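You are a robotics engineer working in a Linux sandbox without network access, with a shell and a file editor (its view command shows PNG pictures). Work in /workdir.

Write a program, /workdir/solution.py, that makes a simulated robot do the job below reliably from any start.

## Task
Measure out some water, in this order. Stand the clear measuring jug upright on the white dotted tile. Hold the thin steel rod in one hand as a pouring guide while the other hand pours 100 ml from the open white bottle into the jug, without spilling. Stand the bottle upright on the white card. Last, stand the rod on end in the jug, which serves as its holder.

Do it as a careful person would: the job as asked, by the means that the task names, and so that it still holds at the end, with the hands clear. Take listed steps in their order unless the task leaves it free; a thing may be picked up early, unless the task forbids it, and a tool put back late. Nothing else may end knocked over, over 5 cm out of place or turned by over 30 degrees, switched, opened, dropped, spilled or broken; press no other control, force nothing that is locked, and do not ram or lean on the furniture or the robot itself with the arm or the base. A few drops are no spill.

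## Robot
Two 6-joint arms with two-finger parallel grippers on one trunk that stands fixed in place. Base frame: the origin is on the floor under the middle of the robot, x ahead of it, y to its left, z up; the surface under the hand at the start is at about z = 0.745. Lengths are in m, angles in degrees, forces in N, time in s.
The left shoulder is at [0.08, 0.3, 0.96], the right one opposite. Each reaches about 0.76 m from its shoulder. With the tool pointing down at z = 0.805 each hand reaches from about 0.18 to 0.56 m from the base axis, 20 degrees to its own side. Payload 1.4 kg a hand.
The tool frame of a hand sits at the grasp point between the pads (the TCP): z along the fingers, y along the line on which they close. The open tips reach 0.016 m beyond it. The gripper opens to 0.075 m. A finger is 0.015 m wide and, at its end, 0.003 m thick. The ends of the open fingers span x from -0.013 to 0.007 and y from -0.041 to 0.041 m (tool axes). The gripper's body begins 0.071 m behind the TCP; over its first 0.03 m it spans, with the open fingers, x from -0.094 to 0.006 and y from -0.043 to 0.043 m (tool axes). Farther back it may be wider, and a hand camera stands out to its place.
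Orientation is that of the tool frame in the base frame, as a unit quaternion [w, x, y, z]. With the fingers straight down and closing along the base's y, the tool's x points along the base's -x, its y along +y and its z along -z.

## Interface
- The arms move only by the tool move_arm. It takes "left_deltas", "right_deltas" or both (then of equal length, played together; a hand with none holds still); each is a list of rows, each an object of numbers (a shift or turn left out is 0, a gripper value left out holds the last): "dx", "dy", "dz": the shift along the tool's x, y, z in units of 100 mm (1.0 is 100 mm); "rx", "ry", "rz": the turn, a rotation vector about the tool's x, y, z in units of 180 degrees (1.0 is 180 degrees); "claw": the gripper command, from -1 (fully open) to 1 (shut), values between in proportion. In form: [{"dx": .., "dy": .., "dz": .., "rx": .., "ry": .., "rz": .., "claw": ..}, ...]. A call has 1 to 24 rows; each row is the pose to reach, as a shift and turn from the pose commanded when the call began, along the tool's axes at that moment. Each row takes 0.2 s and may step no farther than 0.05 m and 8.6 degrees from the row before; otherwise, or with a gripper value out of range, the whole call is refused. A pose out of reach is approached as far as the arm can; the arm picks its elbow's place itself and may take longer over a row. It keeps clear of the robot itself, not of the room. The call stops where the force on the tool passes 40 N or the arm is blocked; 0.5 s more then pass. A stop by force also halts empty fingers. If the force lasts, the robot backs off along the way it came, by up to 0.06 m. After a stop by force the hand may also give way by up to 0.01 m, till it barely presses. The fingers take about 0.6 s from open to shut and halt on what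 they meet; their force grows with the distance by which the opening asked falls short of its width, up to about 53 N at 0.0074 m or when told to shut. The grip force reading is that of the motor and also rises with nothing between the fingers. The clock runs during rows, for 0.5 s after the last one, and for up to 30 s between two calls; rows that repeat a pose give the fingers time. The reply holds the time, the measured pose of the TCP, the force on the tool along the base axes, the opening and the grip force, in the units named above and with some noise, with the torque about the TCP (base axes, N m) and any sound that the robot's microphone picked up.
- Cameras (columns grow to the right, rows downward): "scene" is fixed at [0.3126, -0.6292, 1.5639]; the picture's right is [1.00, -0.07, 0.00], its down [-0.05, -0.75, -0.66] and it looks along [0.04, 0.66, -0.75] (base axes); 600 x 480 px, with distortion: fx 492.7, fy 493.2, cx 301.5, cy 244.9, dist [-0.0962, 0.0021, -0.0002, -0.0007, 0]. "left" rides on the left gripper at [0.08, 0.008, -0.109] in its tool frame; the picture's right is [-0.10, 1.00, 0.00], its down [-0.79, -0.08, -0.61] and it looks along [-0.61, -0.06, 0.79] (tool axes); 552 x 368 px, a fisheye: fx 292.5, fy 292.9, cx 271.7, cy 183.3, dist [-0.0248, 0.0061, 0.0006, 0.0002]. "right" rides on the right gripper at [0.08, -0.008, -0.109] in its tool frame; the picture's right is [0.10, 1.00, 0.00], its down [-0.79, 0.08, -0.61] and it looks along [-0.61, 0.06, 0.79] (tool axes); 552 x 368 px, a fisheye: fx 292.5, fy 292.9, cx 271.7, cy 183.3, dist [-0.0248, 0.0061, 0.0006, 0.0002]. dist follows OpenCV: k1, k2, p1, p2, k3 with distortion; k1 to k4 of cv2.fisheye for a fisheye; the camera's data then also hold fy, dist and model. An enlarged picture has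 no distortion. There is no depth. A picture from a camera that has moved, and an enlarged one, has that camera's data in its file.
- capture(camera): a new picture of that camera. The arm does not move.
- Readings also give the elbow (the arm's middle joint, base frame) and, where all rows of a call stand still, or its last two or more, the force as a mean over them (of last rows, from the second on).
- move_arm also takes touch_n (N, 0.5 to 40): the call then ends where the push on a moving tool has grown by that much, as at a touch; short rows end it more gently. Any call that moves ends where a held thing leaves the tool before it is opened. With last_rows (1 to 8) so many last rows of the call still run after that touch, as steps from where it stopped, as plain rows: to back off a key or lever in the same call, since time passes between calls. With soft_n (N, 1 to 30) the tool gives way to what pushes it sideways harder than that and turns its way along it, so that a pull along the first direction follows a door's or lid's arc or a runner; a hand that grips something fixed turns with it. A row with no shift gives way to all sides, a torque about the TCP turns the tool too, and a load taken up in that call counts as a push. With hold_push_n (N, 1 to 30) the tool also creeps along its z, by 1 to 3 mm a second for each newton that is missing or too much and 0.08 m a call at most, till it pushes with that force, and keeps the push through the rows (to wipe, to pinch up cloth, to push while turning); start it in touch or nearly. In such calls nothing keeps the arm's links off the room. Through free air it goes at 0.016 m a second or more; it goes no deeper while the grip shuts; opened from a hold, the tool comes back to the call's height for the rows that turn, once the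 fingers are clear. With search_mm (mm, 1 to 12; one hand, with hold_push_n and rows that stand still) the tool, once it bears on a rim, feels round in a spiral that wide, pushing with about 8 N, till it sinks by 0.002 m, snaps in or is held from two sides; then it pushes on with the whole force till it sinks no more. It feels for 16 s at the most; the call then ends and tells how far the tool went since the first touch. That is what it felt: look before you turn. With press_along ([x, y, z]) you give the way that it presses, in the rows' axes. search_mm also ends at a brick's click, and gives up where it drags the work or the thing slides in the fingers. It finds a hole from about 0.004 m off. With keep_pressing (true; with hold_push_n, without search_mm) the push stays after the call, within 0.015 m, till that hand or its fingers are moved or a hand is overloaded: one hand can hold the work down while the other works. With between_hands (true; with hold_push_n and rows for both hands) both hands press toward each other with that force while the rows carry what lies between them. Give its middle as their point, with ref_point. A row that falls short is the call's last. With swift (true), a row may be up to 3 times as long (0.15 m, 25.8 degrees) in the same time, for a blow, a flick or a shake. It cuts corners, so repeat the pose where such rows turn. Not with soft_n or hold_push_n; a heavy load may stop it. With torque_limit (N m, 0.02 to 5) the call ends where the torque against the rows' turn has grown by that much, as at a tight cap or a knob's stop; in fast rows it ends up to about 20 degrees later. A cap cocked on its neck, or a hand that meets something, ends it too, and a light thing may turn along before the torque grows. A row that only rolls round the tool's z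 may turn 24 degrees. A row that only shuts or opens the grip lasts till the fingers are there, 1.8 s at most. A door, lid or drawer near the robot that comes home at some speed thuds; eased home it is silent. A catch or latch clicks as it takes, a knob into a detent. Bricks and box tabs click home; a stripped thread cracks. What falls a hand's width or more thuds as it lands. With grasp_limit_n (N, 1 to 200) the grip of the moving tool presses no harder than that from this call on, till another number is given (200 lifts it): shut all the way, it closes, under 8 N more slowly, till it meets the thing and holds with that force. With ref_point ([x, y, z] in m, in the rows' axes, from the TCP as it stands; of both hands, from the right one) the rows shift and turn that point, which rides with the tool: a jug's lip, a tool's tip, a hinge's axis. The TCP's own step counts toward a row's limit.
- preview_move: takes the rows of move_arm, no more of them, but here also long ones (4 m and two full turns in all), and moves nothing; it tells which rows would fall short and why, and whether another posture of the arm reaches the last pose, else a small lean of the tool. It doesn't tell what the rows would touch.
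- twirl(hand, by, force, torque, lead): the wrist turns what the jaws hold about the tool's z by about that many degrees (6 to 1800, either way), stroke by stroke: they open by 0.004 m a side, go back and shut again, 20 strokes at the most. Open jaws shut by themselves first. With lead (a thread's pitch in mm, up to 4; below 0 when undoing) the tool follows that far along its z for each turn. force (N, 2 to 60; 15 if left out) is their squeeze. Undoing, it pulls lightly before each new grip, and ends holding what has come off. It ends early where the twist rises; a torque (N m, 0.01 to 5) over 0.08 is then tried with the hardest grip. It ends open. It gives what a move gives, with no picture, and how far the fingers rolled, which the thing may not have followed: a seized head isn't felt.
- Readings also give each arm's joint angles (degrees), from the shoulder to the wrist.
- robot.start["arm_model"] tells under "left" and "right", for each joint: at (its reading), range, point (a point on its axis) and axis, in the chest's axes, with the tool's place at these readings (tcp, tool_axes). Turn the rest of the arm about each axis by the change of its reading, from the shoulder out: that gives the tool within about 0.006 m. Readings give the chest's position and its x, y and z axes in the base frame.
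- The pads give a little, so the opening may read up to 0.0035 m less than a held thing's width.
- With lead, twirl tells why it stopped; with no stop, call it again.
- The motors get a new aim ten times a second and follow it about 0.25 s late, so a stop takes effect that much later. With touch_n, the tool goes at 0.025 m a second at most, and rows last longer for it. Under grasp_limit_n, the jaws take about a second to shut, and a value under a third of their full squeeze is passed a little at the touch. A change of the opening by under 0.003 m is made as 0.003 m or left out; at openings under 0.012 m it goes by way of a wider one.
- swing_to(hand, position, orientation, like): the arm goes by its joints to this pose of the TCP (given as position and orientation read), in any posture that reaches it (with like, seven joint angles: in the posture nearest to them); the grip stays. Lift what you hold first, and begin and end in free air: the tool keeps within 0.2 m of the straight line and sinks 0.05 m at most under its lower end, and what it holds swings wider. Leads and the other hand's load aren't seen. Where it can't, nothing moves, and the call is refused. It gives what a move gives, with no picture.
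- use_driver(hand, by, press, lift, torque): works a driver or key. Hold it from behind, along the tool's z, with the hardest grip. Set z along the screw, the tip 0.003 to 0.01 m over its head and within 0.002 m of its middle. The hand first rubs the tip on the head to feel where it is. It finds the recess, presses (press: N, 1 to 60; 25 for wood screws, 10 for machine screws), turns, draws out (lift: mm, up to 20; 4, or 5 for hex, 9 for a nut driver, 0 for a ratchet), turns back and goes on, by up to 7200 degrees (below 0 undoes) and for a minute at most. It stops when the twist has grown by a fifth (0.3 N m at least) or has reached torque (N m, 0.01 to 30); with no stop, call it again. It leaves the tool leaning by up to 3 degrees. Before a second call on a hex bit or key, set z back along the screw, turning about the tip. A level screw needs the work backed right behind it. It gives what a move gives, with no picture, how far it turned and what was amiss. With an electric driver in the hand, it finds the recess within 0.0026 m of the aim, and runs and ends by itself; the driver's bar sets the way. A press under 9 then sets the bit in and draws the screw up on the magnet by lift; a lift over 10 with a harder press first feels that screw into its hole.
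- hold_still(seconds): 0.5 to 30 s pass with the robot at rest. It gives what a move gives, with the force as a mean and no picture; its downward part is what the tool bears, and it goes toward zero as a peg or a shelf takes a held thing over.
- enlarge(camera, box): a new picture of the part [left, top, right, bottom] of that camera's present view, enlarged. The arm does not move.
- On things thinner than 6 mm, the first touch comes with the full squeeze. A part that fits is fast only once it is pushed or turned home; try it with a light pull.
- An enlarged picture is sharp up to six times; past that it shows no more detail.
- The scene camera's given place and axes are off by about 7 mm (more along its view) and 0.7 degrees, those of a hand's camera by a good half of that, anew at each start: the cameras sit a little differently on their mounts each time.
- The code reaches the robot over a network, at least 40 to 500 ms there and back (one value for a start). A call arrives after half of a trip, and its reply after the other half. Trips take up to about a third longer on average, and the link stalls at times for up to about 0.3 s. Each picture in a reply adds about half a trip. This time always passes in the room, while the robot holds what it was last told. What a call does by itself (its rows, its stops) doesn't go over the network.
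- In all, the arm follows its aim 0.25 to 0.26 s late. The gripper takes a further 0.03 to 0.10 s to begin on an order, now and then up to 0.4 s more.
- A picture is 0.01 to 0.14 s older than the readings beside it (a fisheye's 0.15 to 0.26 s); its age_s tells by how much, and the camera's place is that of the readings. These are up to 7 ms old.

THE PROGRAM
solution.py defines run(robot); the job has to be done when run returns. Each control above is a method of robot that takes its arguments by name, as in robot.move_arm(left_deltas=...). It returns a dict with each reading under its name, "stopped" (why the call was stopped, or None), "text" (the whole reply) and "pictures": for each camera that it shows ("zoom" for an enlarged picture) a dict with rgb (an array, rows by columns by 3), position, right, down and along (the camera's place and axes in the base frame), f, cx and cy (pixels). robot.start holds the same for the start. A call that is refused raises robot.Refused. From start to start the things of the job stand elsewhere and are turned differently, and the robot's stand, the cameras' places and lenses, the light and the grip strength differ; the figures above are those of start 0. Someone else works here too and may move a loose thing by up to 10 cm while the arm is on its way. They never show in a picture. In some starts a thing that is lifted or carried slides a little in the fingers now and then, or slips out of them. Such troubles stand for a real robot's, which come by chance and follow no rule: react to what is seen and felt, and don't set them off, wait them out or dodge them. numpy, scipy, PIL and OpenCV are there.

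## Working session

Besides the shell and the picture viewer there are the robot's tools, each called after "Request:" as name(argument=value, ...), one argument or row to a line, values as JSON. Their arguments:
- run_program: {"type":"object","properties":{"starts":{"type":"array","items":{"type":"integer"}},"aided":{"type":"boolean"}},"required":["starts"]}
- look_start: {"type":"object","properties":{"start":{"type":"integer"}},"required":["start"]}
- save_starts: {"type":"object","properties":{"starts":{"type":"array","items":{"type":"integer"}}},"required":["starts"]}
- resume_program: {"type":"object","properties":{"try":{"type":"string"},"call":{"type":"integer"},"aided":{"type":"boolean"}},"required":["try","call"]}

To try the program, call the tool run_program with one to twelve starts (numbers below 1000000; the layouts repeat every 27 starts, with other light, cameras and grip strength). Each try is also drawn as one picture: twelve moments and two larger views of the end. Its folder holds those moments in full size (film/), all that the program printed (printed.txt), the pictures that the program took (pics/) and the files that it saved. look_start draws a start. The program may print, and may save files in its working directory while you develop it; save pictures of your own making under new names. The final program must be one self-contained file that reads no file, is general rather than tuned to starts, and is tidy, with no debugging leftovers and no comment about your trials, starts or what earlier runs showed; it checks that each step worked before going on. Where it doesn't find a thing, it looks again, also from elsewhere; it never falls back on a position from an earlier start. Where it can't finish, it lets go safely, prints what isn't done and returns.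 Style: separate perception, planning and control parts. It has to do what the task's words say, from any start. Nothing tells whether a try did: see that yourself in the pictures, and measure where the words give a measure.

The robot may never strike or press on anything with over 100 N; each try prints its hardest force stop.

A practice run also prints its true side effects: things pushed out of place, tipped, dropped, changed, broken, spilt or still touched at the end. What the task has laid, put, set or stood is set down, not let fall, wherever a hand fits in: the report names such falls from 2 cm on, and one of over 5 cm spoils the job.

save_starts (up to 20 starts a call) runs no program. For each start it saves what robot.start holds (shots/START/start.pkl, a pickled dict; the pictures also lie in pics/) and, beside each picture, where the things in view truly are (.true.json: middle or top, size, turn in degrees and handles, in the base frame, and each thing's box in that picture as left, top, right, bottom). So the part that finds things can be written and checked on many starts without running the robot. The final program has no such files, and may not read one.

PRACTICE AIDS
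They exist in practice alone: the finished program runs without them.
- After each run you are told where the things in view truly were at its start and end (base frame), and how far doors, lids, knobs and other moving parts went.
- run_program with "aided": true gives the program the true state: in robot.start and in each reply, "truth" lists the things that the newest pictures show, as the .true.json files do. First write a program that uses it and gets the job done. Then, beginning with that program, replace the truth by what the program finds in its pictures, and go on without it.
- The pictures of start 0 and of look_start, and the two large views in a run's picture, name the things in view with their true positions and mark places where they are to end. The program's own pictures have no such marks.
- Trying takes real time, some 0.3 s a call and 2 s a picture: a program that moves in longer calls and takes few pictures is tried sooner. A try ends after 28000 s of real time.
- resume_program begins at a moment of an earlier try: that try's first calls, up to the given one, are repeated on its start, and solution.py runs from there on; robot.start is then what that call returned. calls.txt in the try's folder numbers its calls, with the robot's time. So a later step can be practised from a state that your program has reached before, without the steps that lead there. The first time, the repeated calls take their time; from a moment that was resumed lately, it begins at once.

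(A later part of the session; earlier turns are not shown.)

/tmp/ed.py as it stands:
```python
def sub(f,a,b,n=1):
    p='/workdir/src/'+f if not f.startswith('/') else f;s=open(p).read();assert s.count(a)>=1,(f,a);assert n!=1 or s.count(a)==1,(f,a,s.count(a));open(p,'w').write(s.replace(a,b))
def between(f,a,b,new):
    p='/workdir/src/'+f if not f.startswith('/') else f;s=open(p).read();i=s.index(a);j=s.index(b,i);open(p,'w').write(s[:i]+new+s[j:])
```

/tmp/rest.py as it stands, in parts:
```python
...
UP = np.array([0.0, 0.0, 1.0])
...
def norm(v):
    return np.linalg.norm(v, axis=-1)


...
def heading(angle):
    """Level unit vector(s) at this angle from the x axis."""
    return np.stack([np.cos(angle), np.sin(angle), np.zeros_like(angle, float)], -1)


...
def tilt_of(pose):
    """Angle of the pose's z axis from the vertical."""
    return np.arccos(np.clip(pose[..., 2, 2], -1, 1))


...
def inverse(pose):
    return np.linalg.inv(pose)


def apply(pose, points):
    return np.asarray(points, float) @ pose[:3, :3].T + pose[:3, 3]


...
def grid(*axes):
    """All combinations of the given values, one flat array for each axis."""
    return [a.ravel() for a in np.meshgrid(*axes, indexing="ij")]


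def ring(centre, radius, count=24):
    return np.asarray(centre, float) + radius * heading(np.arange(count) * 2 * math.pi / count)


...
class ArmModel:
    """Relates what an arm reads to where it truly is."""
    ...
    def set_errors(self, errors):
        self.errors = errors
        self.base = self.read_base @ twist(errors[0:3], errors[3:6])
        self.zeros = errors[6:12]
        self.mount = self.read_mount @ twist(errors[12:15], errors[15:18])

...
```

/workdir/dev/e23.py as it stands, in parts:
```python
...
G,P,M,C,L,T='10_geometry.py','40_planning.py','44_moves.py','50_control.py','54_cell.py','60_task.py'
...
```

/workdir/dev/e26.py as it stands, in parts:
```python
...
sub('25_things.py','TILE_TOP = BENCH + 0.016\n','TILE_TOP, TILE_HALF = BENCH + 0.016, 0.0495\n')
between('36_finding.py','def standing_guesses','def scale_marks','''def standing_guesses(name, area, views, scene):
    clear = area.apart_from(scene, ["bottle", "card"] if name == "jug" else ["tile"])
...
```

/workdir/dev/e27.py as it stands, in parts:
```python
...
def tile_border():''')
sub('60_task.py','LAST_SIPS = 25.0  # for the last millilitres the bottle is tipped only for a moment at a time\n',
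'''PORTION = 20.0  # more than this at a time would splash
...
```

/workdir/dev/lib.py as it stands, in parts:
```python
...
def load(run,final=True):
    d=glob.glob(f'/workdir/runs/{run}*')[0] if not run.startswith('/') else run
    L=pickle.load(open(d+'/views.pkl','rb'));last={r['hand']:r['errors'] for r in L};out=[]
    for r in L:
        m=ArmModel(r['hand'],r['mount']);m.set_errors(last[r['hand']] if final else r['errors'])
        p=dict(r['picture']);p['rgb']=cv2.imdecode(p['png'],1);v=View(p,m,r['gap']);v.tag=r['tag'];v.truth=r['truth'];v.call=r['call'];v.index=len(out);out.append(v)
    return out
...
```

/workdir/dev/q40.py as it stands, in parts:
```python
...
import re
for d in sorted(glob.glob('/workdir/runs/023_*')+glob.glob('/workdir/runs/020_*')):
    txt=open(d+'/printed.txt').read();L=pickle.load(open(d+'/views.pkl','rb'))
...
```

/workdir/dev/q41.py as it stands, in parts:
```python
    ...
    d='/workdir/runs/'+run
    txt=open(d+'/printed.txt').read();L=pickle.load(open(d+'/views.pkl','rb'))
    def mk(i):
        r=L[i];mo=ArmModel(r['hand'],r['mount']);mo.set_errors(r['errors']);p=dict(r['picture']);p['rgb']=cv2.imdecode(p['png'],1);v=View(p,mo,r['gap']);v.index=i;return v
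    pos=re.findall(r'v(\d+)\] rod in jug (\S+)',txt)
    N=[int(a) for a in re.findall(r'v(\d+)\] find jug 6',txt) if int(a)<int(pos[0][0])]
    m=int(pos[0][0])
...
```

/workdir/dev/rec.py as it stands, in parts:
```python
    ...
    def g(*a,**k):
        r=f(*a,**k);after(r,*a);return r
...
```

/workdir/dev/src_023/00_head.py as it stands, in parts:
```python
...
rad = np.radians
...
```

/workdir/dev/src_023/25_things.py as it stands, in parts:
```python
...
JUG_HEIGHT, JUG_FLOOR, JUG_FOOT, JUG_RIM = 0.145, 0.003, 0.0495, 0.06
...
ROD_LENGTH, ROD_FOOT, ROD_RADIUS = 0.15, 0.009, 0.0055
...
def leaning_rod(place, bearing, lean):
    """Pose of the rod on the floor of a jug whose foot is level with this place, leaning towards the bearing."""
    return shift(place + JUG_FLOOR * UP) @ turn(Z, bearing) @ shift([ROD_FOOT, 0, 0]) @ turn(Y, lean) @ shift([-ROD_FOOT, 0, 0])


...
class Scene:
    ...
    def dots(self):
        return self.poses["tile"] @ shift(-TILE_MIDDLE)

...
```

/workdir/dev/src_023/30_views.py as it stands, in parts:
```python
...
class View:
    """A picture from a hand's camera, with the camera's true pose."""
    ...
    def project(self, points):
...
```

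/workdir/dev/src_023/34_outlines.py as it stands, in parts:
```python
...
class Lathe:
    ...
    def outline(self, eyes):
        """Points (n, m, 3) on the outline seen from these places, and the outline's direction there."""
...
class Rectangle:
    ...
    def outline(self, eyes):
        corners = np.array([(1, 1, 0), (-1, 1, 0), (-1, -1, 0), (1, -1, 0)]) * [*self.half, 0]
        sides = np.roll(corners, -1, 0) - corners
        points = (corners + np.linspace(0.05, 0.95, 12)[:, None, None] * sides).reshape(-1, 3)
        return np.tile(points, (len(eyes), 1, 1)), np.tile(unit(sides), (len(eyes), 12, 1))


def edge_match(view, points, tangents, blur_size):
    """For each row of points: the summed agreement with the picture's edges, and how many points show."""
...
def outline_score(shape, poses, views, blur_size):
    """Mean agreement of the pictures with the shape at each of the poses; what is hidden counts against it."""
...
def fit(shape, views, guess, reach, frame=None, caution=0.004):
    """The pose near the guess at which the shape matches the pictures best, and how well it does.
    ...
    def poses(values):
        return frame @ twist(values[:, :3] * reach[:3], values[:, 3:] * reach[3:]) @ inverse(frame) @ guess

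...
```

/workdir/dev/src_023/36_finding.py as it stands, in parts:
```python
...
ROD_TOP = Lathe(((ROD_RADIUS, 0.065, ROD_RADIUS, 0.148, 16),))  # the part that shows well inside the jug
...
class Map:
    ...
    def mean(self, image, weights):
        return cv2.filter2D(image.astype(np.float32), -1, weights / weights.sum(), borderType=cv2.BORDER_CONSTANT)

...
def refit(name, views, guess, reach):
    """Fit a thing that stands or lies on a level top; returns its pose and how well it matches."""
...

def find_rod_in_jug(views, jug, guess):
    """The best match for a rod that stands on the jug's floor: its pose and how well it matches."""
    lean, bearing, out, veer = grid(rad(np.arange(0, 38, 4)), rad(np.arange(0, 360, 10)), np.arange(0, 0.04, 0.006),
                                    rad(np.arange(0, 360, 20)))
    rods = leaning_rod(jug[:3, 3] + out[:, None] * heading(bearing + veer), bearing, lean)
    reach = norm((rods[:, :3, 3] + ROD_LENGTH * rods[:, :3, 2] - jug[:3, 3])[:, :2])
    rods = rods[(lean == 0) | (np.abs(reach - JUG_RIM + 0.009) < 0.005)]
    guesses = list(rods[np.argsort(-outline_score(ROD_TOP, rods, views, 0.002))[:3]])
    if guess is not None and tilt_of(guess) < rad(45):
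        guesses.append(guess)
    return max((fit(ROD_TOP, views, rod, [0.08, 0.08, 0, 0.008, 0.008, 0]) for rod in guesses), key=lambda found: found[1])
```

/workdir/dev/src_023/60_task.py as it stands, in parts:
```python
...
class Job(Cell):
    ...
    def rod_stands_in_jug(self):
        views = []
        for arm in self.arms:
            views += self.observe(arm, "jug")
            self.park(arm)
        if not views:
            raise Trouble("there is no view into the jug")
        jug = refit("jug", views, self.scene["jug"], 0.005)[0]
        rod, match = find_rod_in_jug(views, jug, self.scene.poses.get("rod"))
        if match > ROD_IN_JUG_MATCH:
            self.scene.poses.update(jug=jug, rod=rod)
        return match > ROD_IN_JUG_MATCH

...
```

View /workdir/dev/a.png

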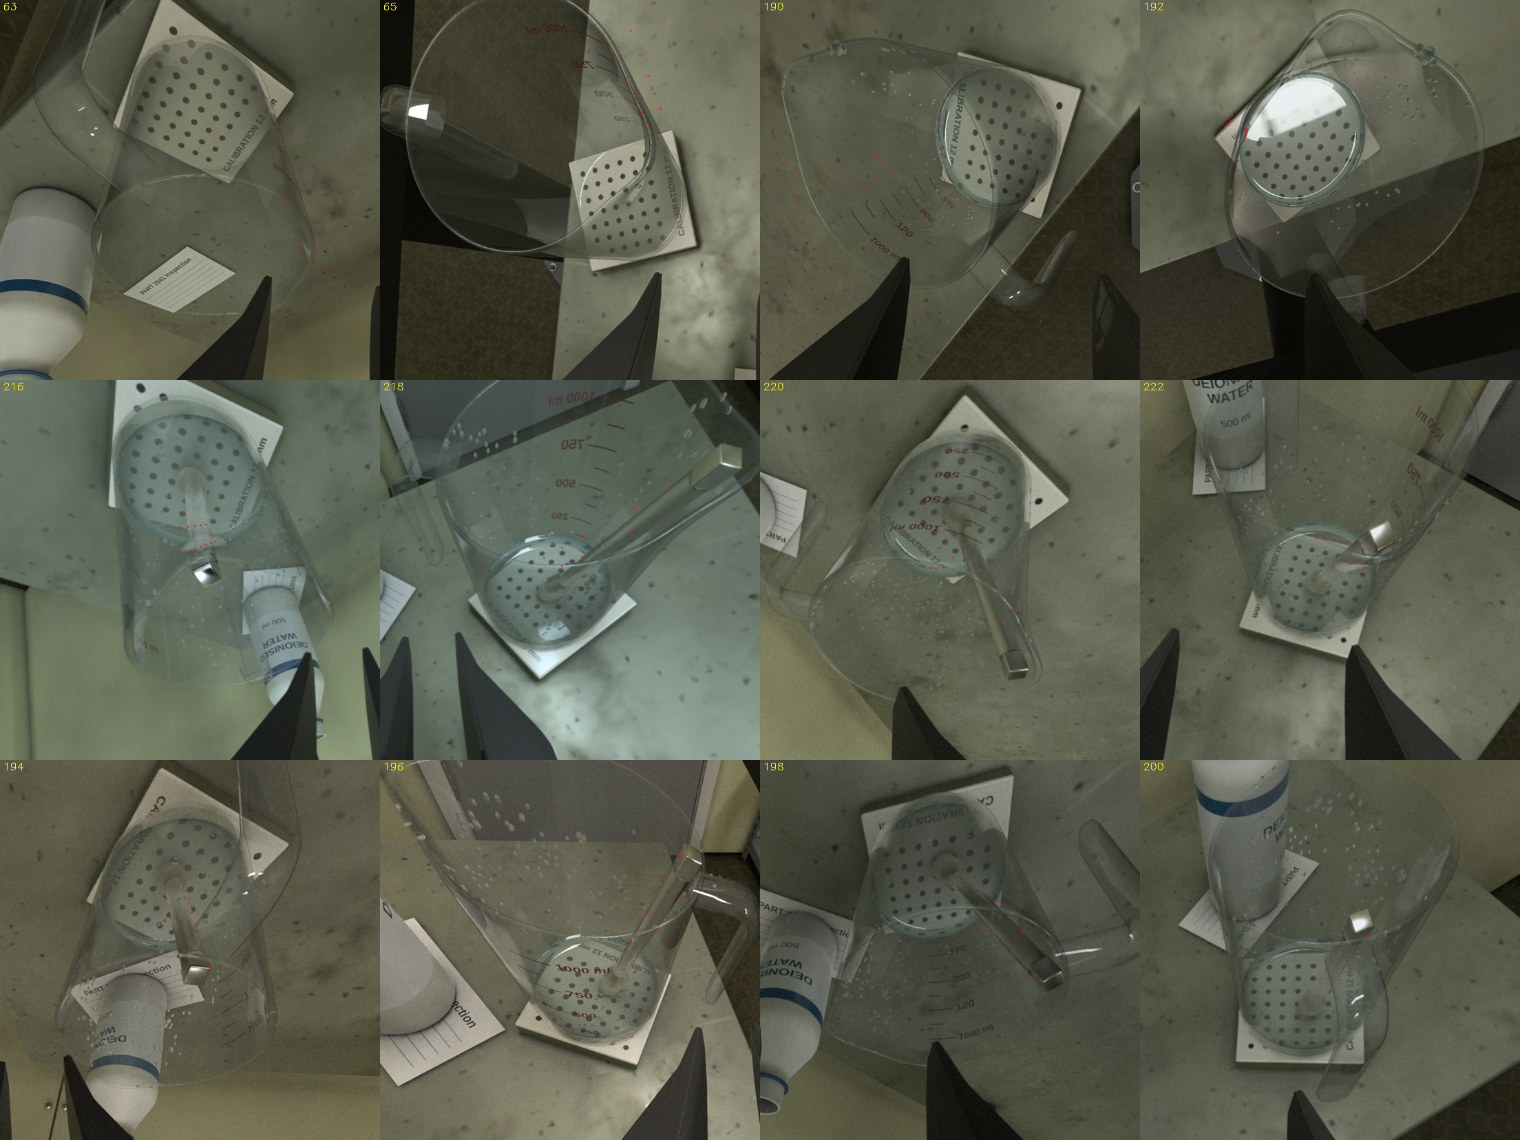

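```bash
cd /workdir/dev && cat > q42.py <<'E'
from lib import *
import re,time
def both(views,rod,b=0.0007):
    m=[]
    for view in views:
        points, tangents = ROD_TOP.outline(apply(inverse(rod), view.eye)[None])
        sums, counts = edge_match(view, apply(rod, points).reshape(2,-1,3), (tangents @ rod[:3,:3].T).reshape(2,-1,3), b)
        m.append((sums/(counts+4)).min())
    return np.mean(m)
def find2(views,jug):
    lean, bearing, out, veer = grid(rad(np.arange(0, 38, 2)), rad(np.arange(0, 360, 5)), np.arange(0, 0.04, 0.006), rad(np.arange(0, 360, 20)))
    rods = leaning_rod(jug[:3, 3] + out[:, None] * heading(bearing + veer), bearing, lean)
    reach = norm((rods[:, :3, 3] + ROD_LENGTH * rods[:, :3, 2] - jug[:3, 3])[:, :2])
    rods = rods[((lean == 0)&(bearing==0)) | (np.abs(reach - JUG_RIM + 0.007) < 0.004)]
    s=outline_score(ROD_TOP, rods, views, 0.0015);tops=apply(rods,0.11*UP) if False else rods[:,:3,3]+0.11*rods[:,:3,2]
    out=[]
    for _ in range(8):
        k=s.argmax();s[norm(tops-tops[k])<0.008]=-1
        r,m=fit(ROD_TOP, views, rods[k], [0.06, 0.06, 0, 0.006, 0.006, 0]);out.append((both(views,r),m,r))
    return max(out,key=lambda e:e[0]),max(e[1] for e in out),len(rods)
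for d in sorted(glob.glob('/workdir/runs/023_*')+glob.glob('/workdir/runs/020_*')):
    txt=open(d+'/printed.txt').read();L=pickle.load(open(d+'/views.pkl','rb'))
    def mk(i):
        r=L[i];mo=ArmModel(r['hand'],r['mount']);mo.set_errors(r['errors']);p=dict(r['picture']);p['rgb']=cv2.imdecode(p['png'],1);return View(p,mo,r['gap'])
    pos=re.findall(r'v(\d+)\] rod in jug (\S+)',txt)
    if not pos: continue
    N=[int(a) for a in re.findall(r'v(\d+)\] find jug 6',txt) if int(a)<int(pos[0][0])]
    W=[mk(i) for n in N[-2:] for i in range(n-5,n-1)];jug=refit('jug',W,L[N[-1]]['scene']['jug'],.005)[0]
    m=int(pos[0][0]);V=[mk(i) for i in range(m-7,m+1)];jug2=refit('jug',V,L[m]['scene']['jug'],.005)[0];t=time.time()
    a=find2(V,jug2);b=find2(W,jug)
    print(d[-11:],f'with both {a[0][0]:.2f} mean {a[0][1]:.2f} lean {np.degrees(tilt_of(a[0][2])):.0f} | without both {b[0][0]:.2f} mean {b[1]:.2f} lean {np.degrees(tilt_of(b[0][2])):.0f}',a[2],round(time.time()-t),flush=True)
E
timeout 570 python3 q42.py
```

```text
020_start29 with both 0.38 mean 0.50 lean 16 | without both 0.13 mean 0.26 lean 35 15894 4
020_start34 with both 0.28 mean 0.42 lean 15 | without both 0.10 mean 0.30 lean 37 15894 4
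020_start36 with both 0.31 mean 0.52 lean 18 | without both 0.17 mean 0.31 lean 8 15894 5
020_start39 with both 0.25 mean 0.42 lean 15 | without both 0.12 mean 0.20 lean 36 15894 5
020_start41 with both 0.31 mean 0.42 lean 13 | without both 0.19 mean 0.30 lean 18 15894 4
020_start45 with both 0.26 mean 0.38 lean 16 | without both 0.11 mean 0.25 lean 7 15894 4
020_start48 with both 0.16 mean 0.25 lean 32 | without both 0.10 mean 0.29 lean 4 15894 5
023_start44 with both 0.18 mean 0.30 lean 17 | without both 0.11 mean 0.26 lean 6 15894 5
023_start59 with both 0.30 mean 0.39 lean 15 | without both 0.10 mean 0.26 lean 8 15894 4
023_start64 with both 0.39 mean 0.51 lean 21 | without both 0.12 mean 0.25 lean 36 15894 4
023_start67 with both 0.25 mean 0.35 lean 14 | without both 0.12 mean 0.26 lean 6 15894 4
023_start70 with both 0.31 mean 0.48 lean 17 | without both 0.14 mean 0.28 lean 30 15894 4
023_start73 with both 0.32 mean 0.46 lean 15 | without both 0.07 mean 0.20 lean 9 15894 4
023_start74 with both 0.21 mean 0.35 lean 14 | without both 0.09 mean 0.23 lean 4 15894 4
023_start76 with both 0.30 mean 0.39 lean 20 | without both 0.07 mean 0.21 lean 37 15894 5
```

```bash
cd /workdir/dev && cat > q43.py <<'E'
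exec(open('q42.py').read().split('for d in sorted')[0])
ims=[]
for run in ('020_start48','023_start44'):
    d='/workdir/runs/'+run
    txt=open(d+'/printed.txt').read();L=pickle.load(open(d+'/views.pkl','rb'))
    def mk(i):
        r=L[i];mo=ArmModel(r['hand'],r['mount']);mo.set_errors(r['errors']);p=dict(r['picture']);p['rgb']=cv2.imdecode(p['png'],1);v=View(p,mo,r['gap']);v.index=i;return v
    pos=re.findall(r'v(\d+)\] rod in jug (\S+)',txt)
    m=int(pos[0][0]);W=[mk(i) for i in range(m-7,m+1)]
    jug=refit('jug',W,L[m]['scene']['jug'],.005)[0];g=L[m]['scene']['rod'];print(g[:3,3]-jug[:3,3],g[:3,2],L[m]['truth']['extension bar'],jug[:3,3])
    for k in range(4):
        rod,s=fit(ROD_TOP,W,g,[0.15,0.15,0,.008,.008,0]);print(round(s,2),round(both(W,rod),2),rod[:3,3]-jug[:3,3],rod[:3,2],[round(both([v],rod),2) for v in W])
    for v in W[1::2]:
        im=bgr(v);pts=ROD_TOP.outline(apply(inverse(rod),v.eye)[None])[0][0];dots(im,v,apply(rod,pts[::3]));dots(im,v,ring(jug[:3,3]+JUG_HEIGHT*UP,JUG_RIM,40),(0,255,0));ims.append(cv2.resize(im,(400,400)))
cv2.imwrite('a.png',np.vstack([np.hstack(ims[i:i+4]) for i in (0,4)]))
E
python3 q43.py
```

```text
[-0.0056  0.0033  0.0047] [-0.1462  0.1226  0.9816] {'name': 'extension bar', 'centre': [0.448, -0.121, 0.837], 'size': [0.15, 0.018, 0.019], 'yaw': 145.0, 'tilt': 114, 'foot_top_z': [0.764, 0.909], 'call': 545} [ 0.4785 -0.1368  0.761 ]
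0.3 0.2 [0.0004 0.0008 0.0047] [-0.3403  0.2065  0.9174] [np.float64(0.03), np.float64(0.16), np.float64(0.35), np.float64(0.47), np.float64(0.09), np.float64(0.09), np.float64(0.23), np.float64(0.19)]
0.3 0.2 [0.0003 0.0005 0.0047] [-0.3397  0.2085  0.9171] [np.float64(0.02), np.float64(0.15), np.float64(0.36), np.float64(0.48), np.float64(0.08), np.float64(0.09), np.float64(0.23), np.float64(0.19)]
0.3 0.2 [0.0004 0.0007 0.0047] [-0.3405  0.2076  0.917 ] [np.float64(0.03), np.float64(0.16), np.float64(0.35), np.float64(0.48), np.float64(0.08), np.float64(0.09), np.float64(0.23), np.float64(0.19)]
0.3 0.2 [0.0003 0.0005 0.0047] [-0.3396  0.2085  0.9171] [np.float64(0.02), np.float64(0.15), np.float64(0.36), np.float64(0.48), np.float64(0.08), np.float64(0.09), np.float64(0.23), np.float64(0.19)]
[-0.0134  0.005   0.0047] [-0.1793  0.0653  0.9816] {'name': 'extension bar', 'centre': [0.392, -0.119, 0.839], 'size': [0.15, 0.018, 0.019], 'yaw': 154.0, 'tilt': 75, 'foot_top_z': [0.764, 0.915], 'call': 547} [ 0.4241 -0.1235  0.761 ]
0.29 0.16 [-0.0097  0.0015  0.0047] [-0.2645  0.1022  0.959 ] [np.float64(0.13), np.float64(-0.02), np.float64(0.19), np.float64(0.33), np.float64(0.25), np.float64(0.34), np.float64(0.02), np.float64(0.06)]
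0.29 0.16 [-0.0096  0.0016  0.0047] [-0.2649  0.101   0.959 ] [np.float64(0.13), np.float64(-0.02), np.float64(0.19), np.float64(0.33), np.float64(0.25), np.float64(0.34), np.float64(0.02), np.float64(0.06)]
0.29 0.16 [-0.0096  0.0016  0.0047] [-0.2651  0.1013  0.9589] [np.float64(0.14), np.float64(-0.02), np.float64(0.19), np.float64(0.33), np.float64(0.25), np.float64(0.34), np.float64(0.02), np.float64(0.06)]
0.29 0.16 [-0.0097  0.0017  0.0047] [-0.2646  0.1007  0.9591] [np.float64(0.14), np.float64(-0.02), np.float64(0.19), np.float64(0.33), np.float64(0.25), np.float64(0.34), np.float64(0.02), np.float64(0.06)]
```

View /workdir/dev/a.png

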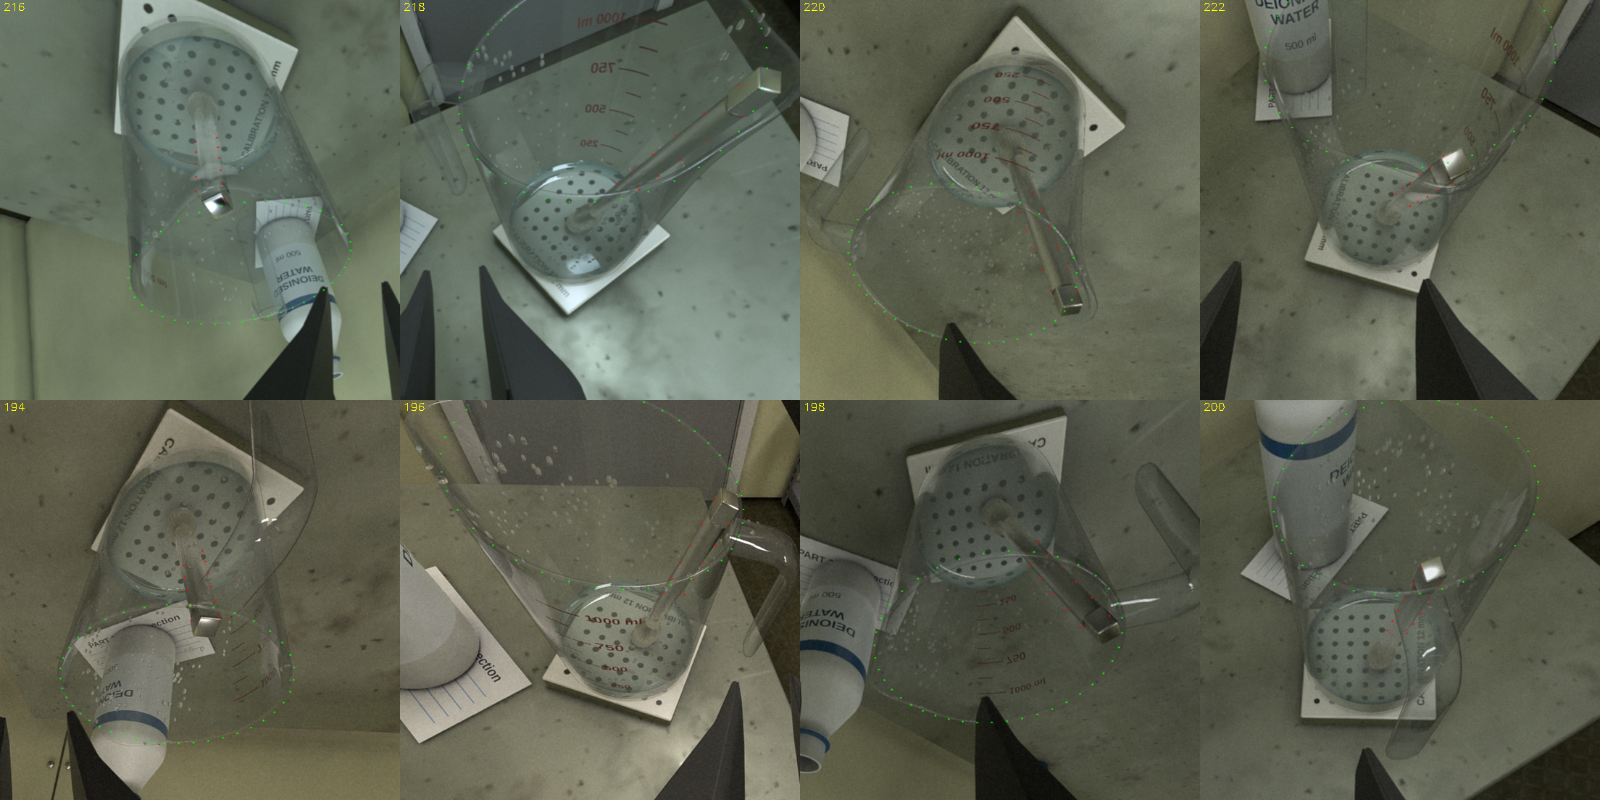

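```bash
cd /workdir/dev && python3 - <<'E'
from ed import *
between('36_finding.py','def find_rod_in_jug(','    return max((fit(ROD_TOP','@@')
s=open('/workdir/src/36_finding.py').read();s=s[:s.index('@@')]+'''def both_sides_match(views, rod):
    """How well the weaker of the rod's two sides shows; a view counts the more, the longer the rod appears in it."""
    matches, lengths = [], []
    for view in views:
        points, tangents = (part.reshape(2, -1, 3) for part in ROD_TOP.outline(apply(inverse(rod), view.eye)[None]))
        points = apply(rod, points)
        total, shown = edge_match(view, points, tangents @ rod[:3, :3].T, 0.0007)
        matches.append((total / (shown + 4)).min())
        lengths.append(shown.min() * np.nan_to_num(norm(view.project(points[0, 0]) - view.project(points[0, -1]))) + 1)
    return np.average(matches, weights=lengths)


def find_rod_in_jug(views, jug):
    """The best match for a rod that stands on the jug's floor: its pose and how well it matches."""
    lean, bearing, out, veer = grid(rad(np.arange(0, 38, 2)), rad(np.arange(0, 360, 5)), np.arange(0, 0.04, 0.006),
                                    rad(np.arange(0, 360, 20)))
    rods = leaning_rod(jug[:3, 3] + out[:, None] * heading(bearing + veer), bearing, lean)
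    reach = norm((rods[:, :3, 3] + ROD_LENGTH * rods[:, :3, 2] - jug[:3, 3])[:, :2])
    rods = rods[(lean + bearing == 0) | (np.abs(reach - JUG_RIM + 0.003) < 0.008)]
    scores, places, fits = outline_score(ROD_TOP, rods, views, 0.0015), rods[:, :3] @ [0, 0, 0.11, 1], []
    for _ in range(10):
        best = scores.argmax()
        scores[norm(places - places[best]) < 0.008] = -1
        fits.append(fit(ROD_TOP, views, rods[best], [0.06, 0.06, 0, 0.006, 0.006, 0])[0])
    return max(((rod, both_sides_match(views, rod)) for rod in fits), key=lambda found: found[1])


'''
open('/workdir/src/36_finding.py','w').write(s)
sub('60_task.py','find_rod_in_jug(views, jug, self.scene.poses.get("rod"))','find_rod_in_jug(views, jug)')
E
cat > q42.py <<'E'
from lib import *
import re,time
for d in sorted(glob.glob('/workdir/runs/023_*')+glob.glob('/workdir/runs/020_*')):
    txt=open(d+'/printed.txt').read();L=pickle.load(open(d+'/views.pkl','rb'))
    def mk(i):
        r=L[i];mo=ArmModel(r['hand'],r['mount']);mo.set_errors(r['errors']);p=dict(r['picture']);p['rgb']=cv2.imdecode(p['png'],1);return View(p,mo,r['gap'])
    pos=re.findall(r'v(\d+)\] rod in jug (\S+)',txt)
    if not pos: continue
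    N=[int(a) for a in re.findall(r'v(\d+)\] find jug 6',txt) if int(a)<int(pos[0][0])]
    W=[mk(i) for n in N[-2:] for i in range(n-5,n-1)];jug=refit('jug',W,L[N[-1]]['scene']['jug'],.005)[0]
    m=int(pos[0][0]);V=[mk(i) for i in range(m-7,m+1)];jug2=refit('jug',V,L[m]['scene']['jug'],.005)[0];t=time.time()
    a=find_rod_in_jug(V,jug2);b=find_rod_in_jug(W,jug)
    print(d[-11:],f'with {a[1]:.2f} lean {np.degrees(tilt_of(a[0])):.0f} | without {b[1]:.2f} lean {np.degrees(tilt_of(b[0])):.0f}',round(time.time()-t),flush=True)
E
timeout 570 python3 q42.py
```

```text
020_start29 with 0.41 lean 16 | without 0.12 lean 12 9
020_start34 with 0.28 lean 15 | without 0.14 lean 12 8
020_start36 with 0.33 lean 18 | without 0.08 lean 10 8
020_start39 with 0.28 lean 15 | without 0.12 lean 15 8
020_start41 with 0.33 lean 13 | without 0.11 lean 13 7
020_start45 with 0.32 lean 16 | without 0.13 lean 4 7
020_start48 with 0.21 lean 20 | without 0.10 lean 5 7
023_start44 with 0.22 lean 17 | without 0.13 lean 5 7
023_start59 with 0.32 lean 15 | without 0.11 lean 17 8
023_start64 with 0.44 lean 22 | without 0.11 lean 15 7
023_start67 with 0.28 lean 14 | without 0.12 lean 12 7
023_start70 with 0.32 lean 17 | without 0.09 lean 12 7
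023_start73 with 0.33 lean 15 | without 0.07 lean 9 8
023_start74 with 0.28 lean 13 | without 0.10 lean 11 8
023_start76 with 0.33 lean 20 | without 0.10 lean 13 7
```

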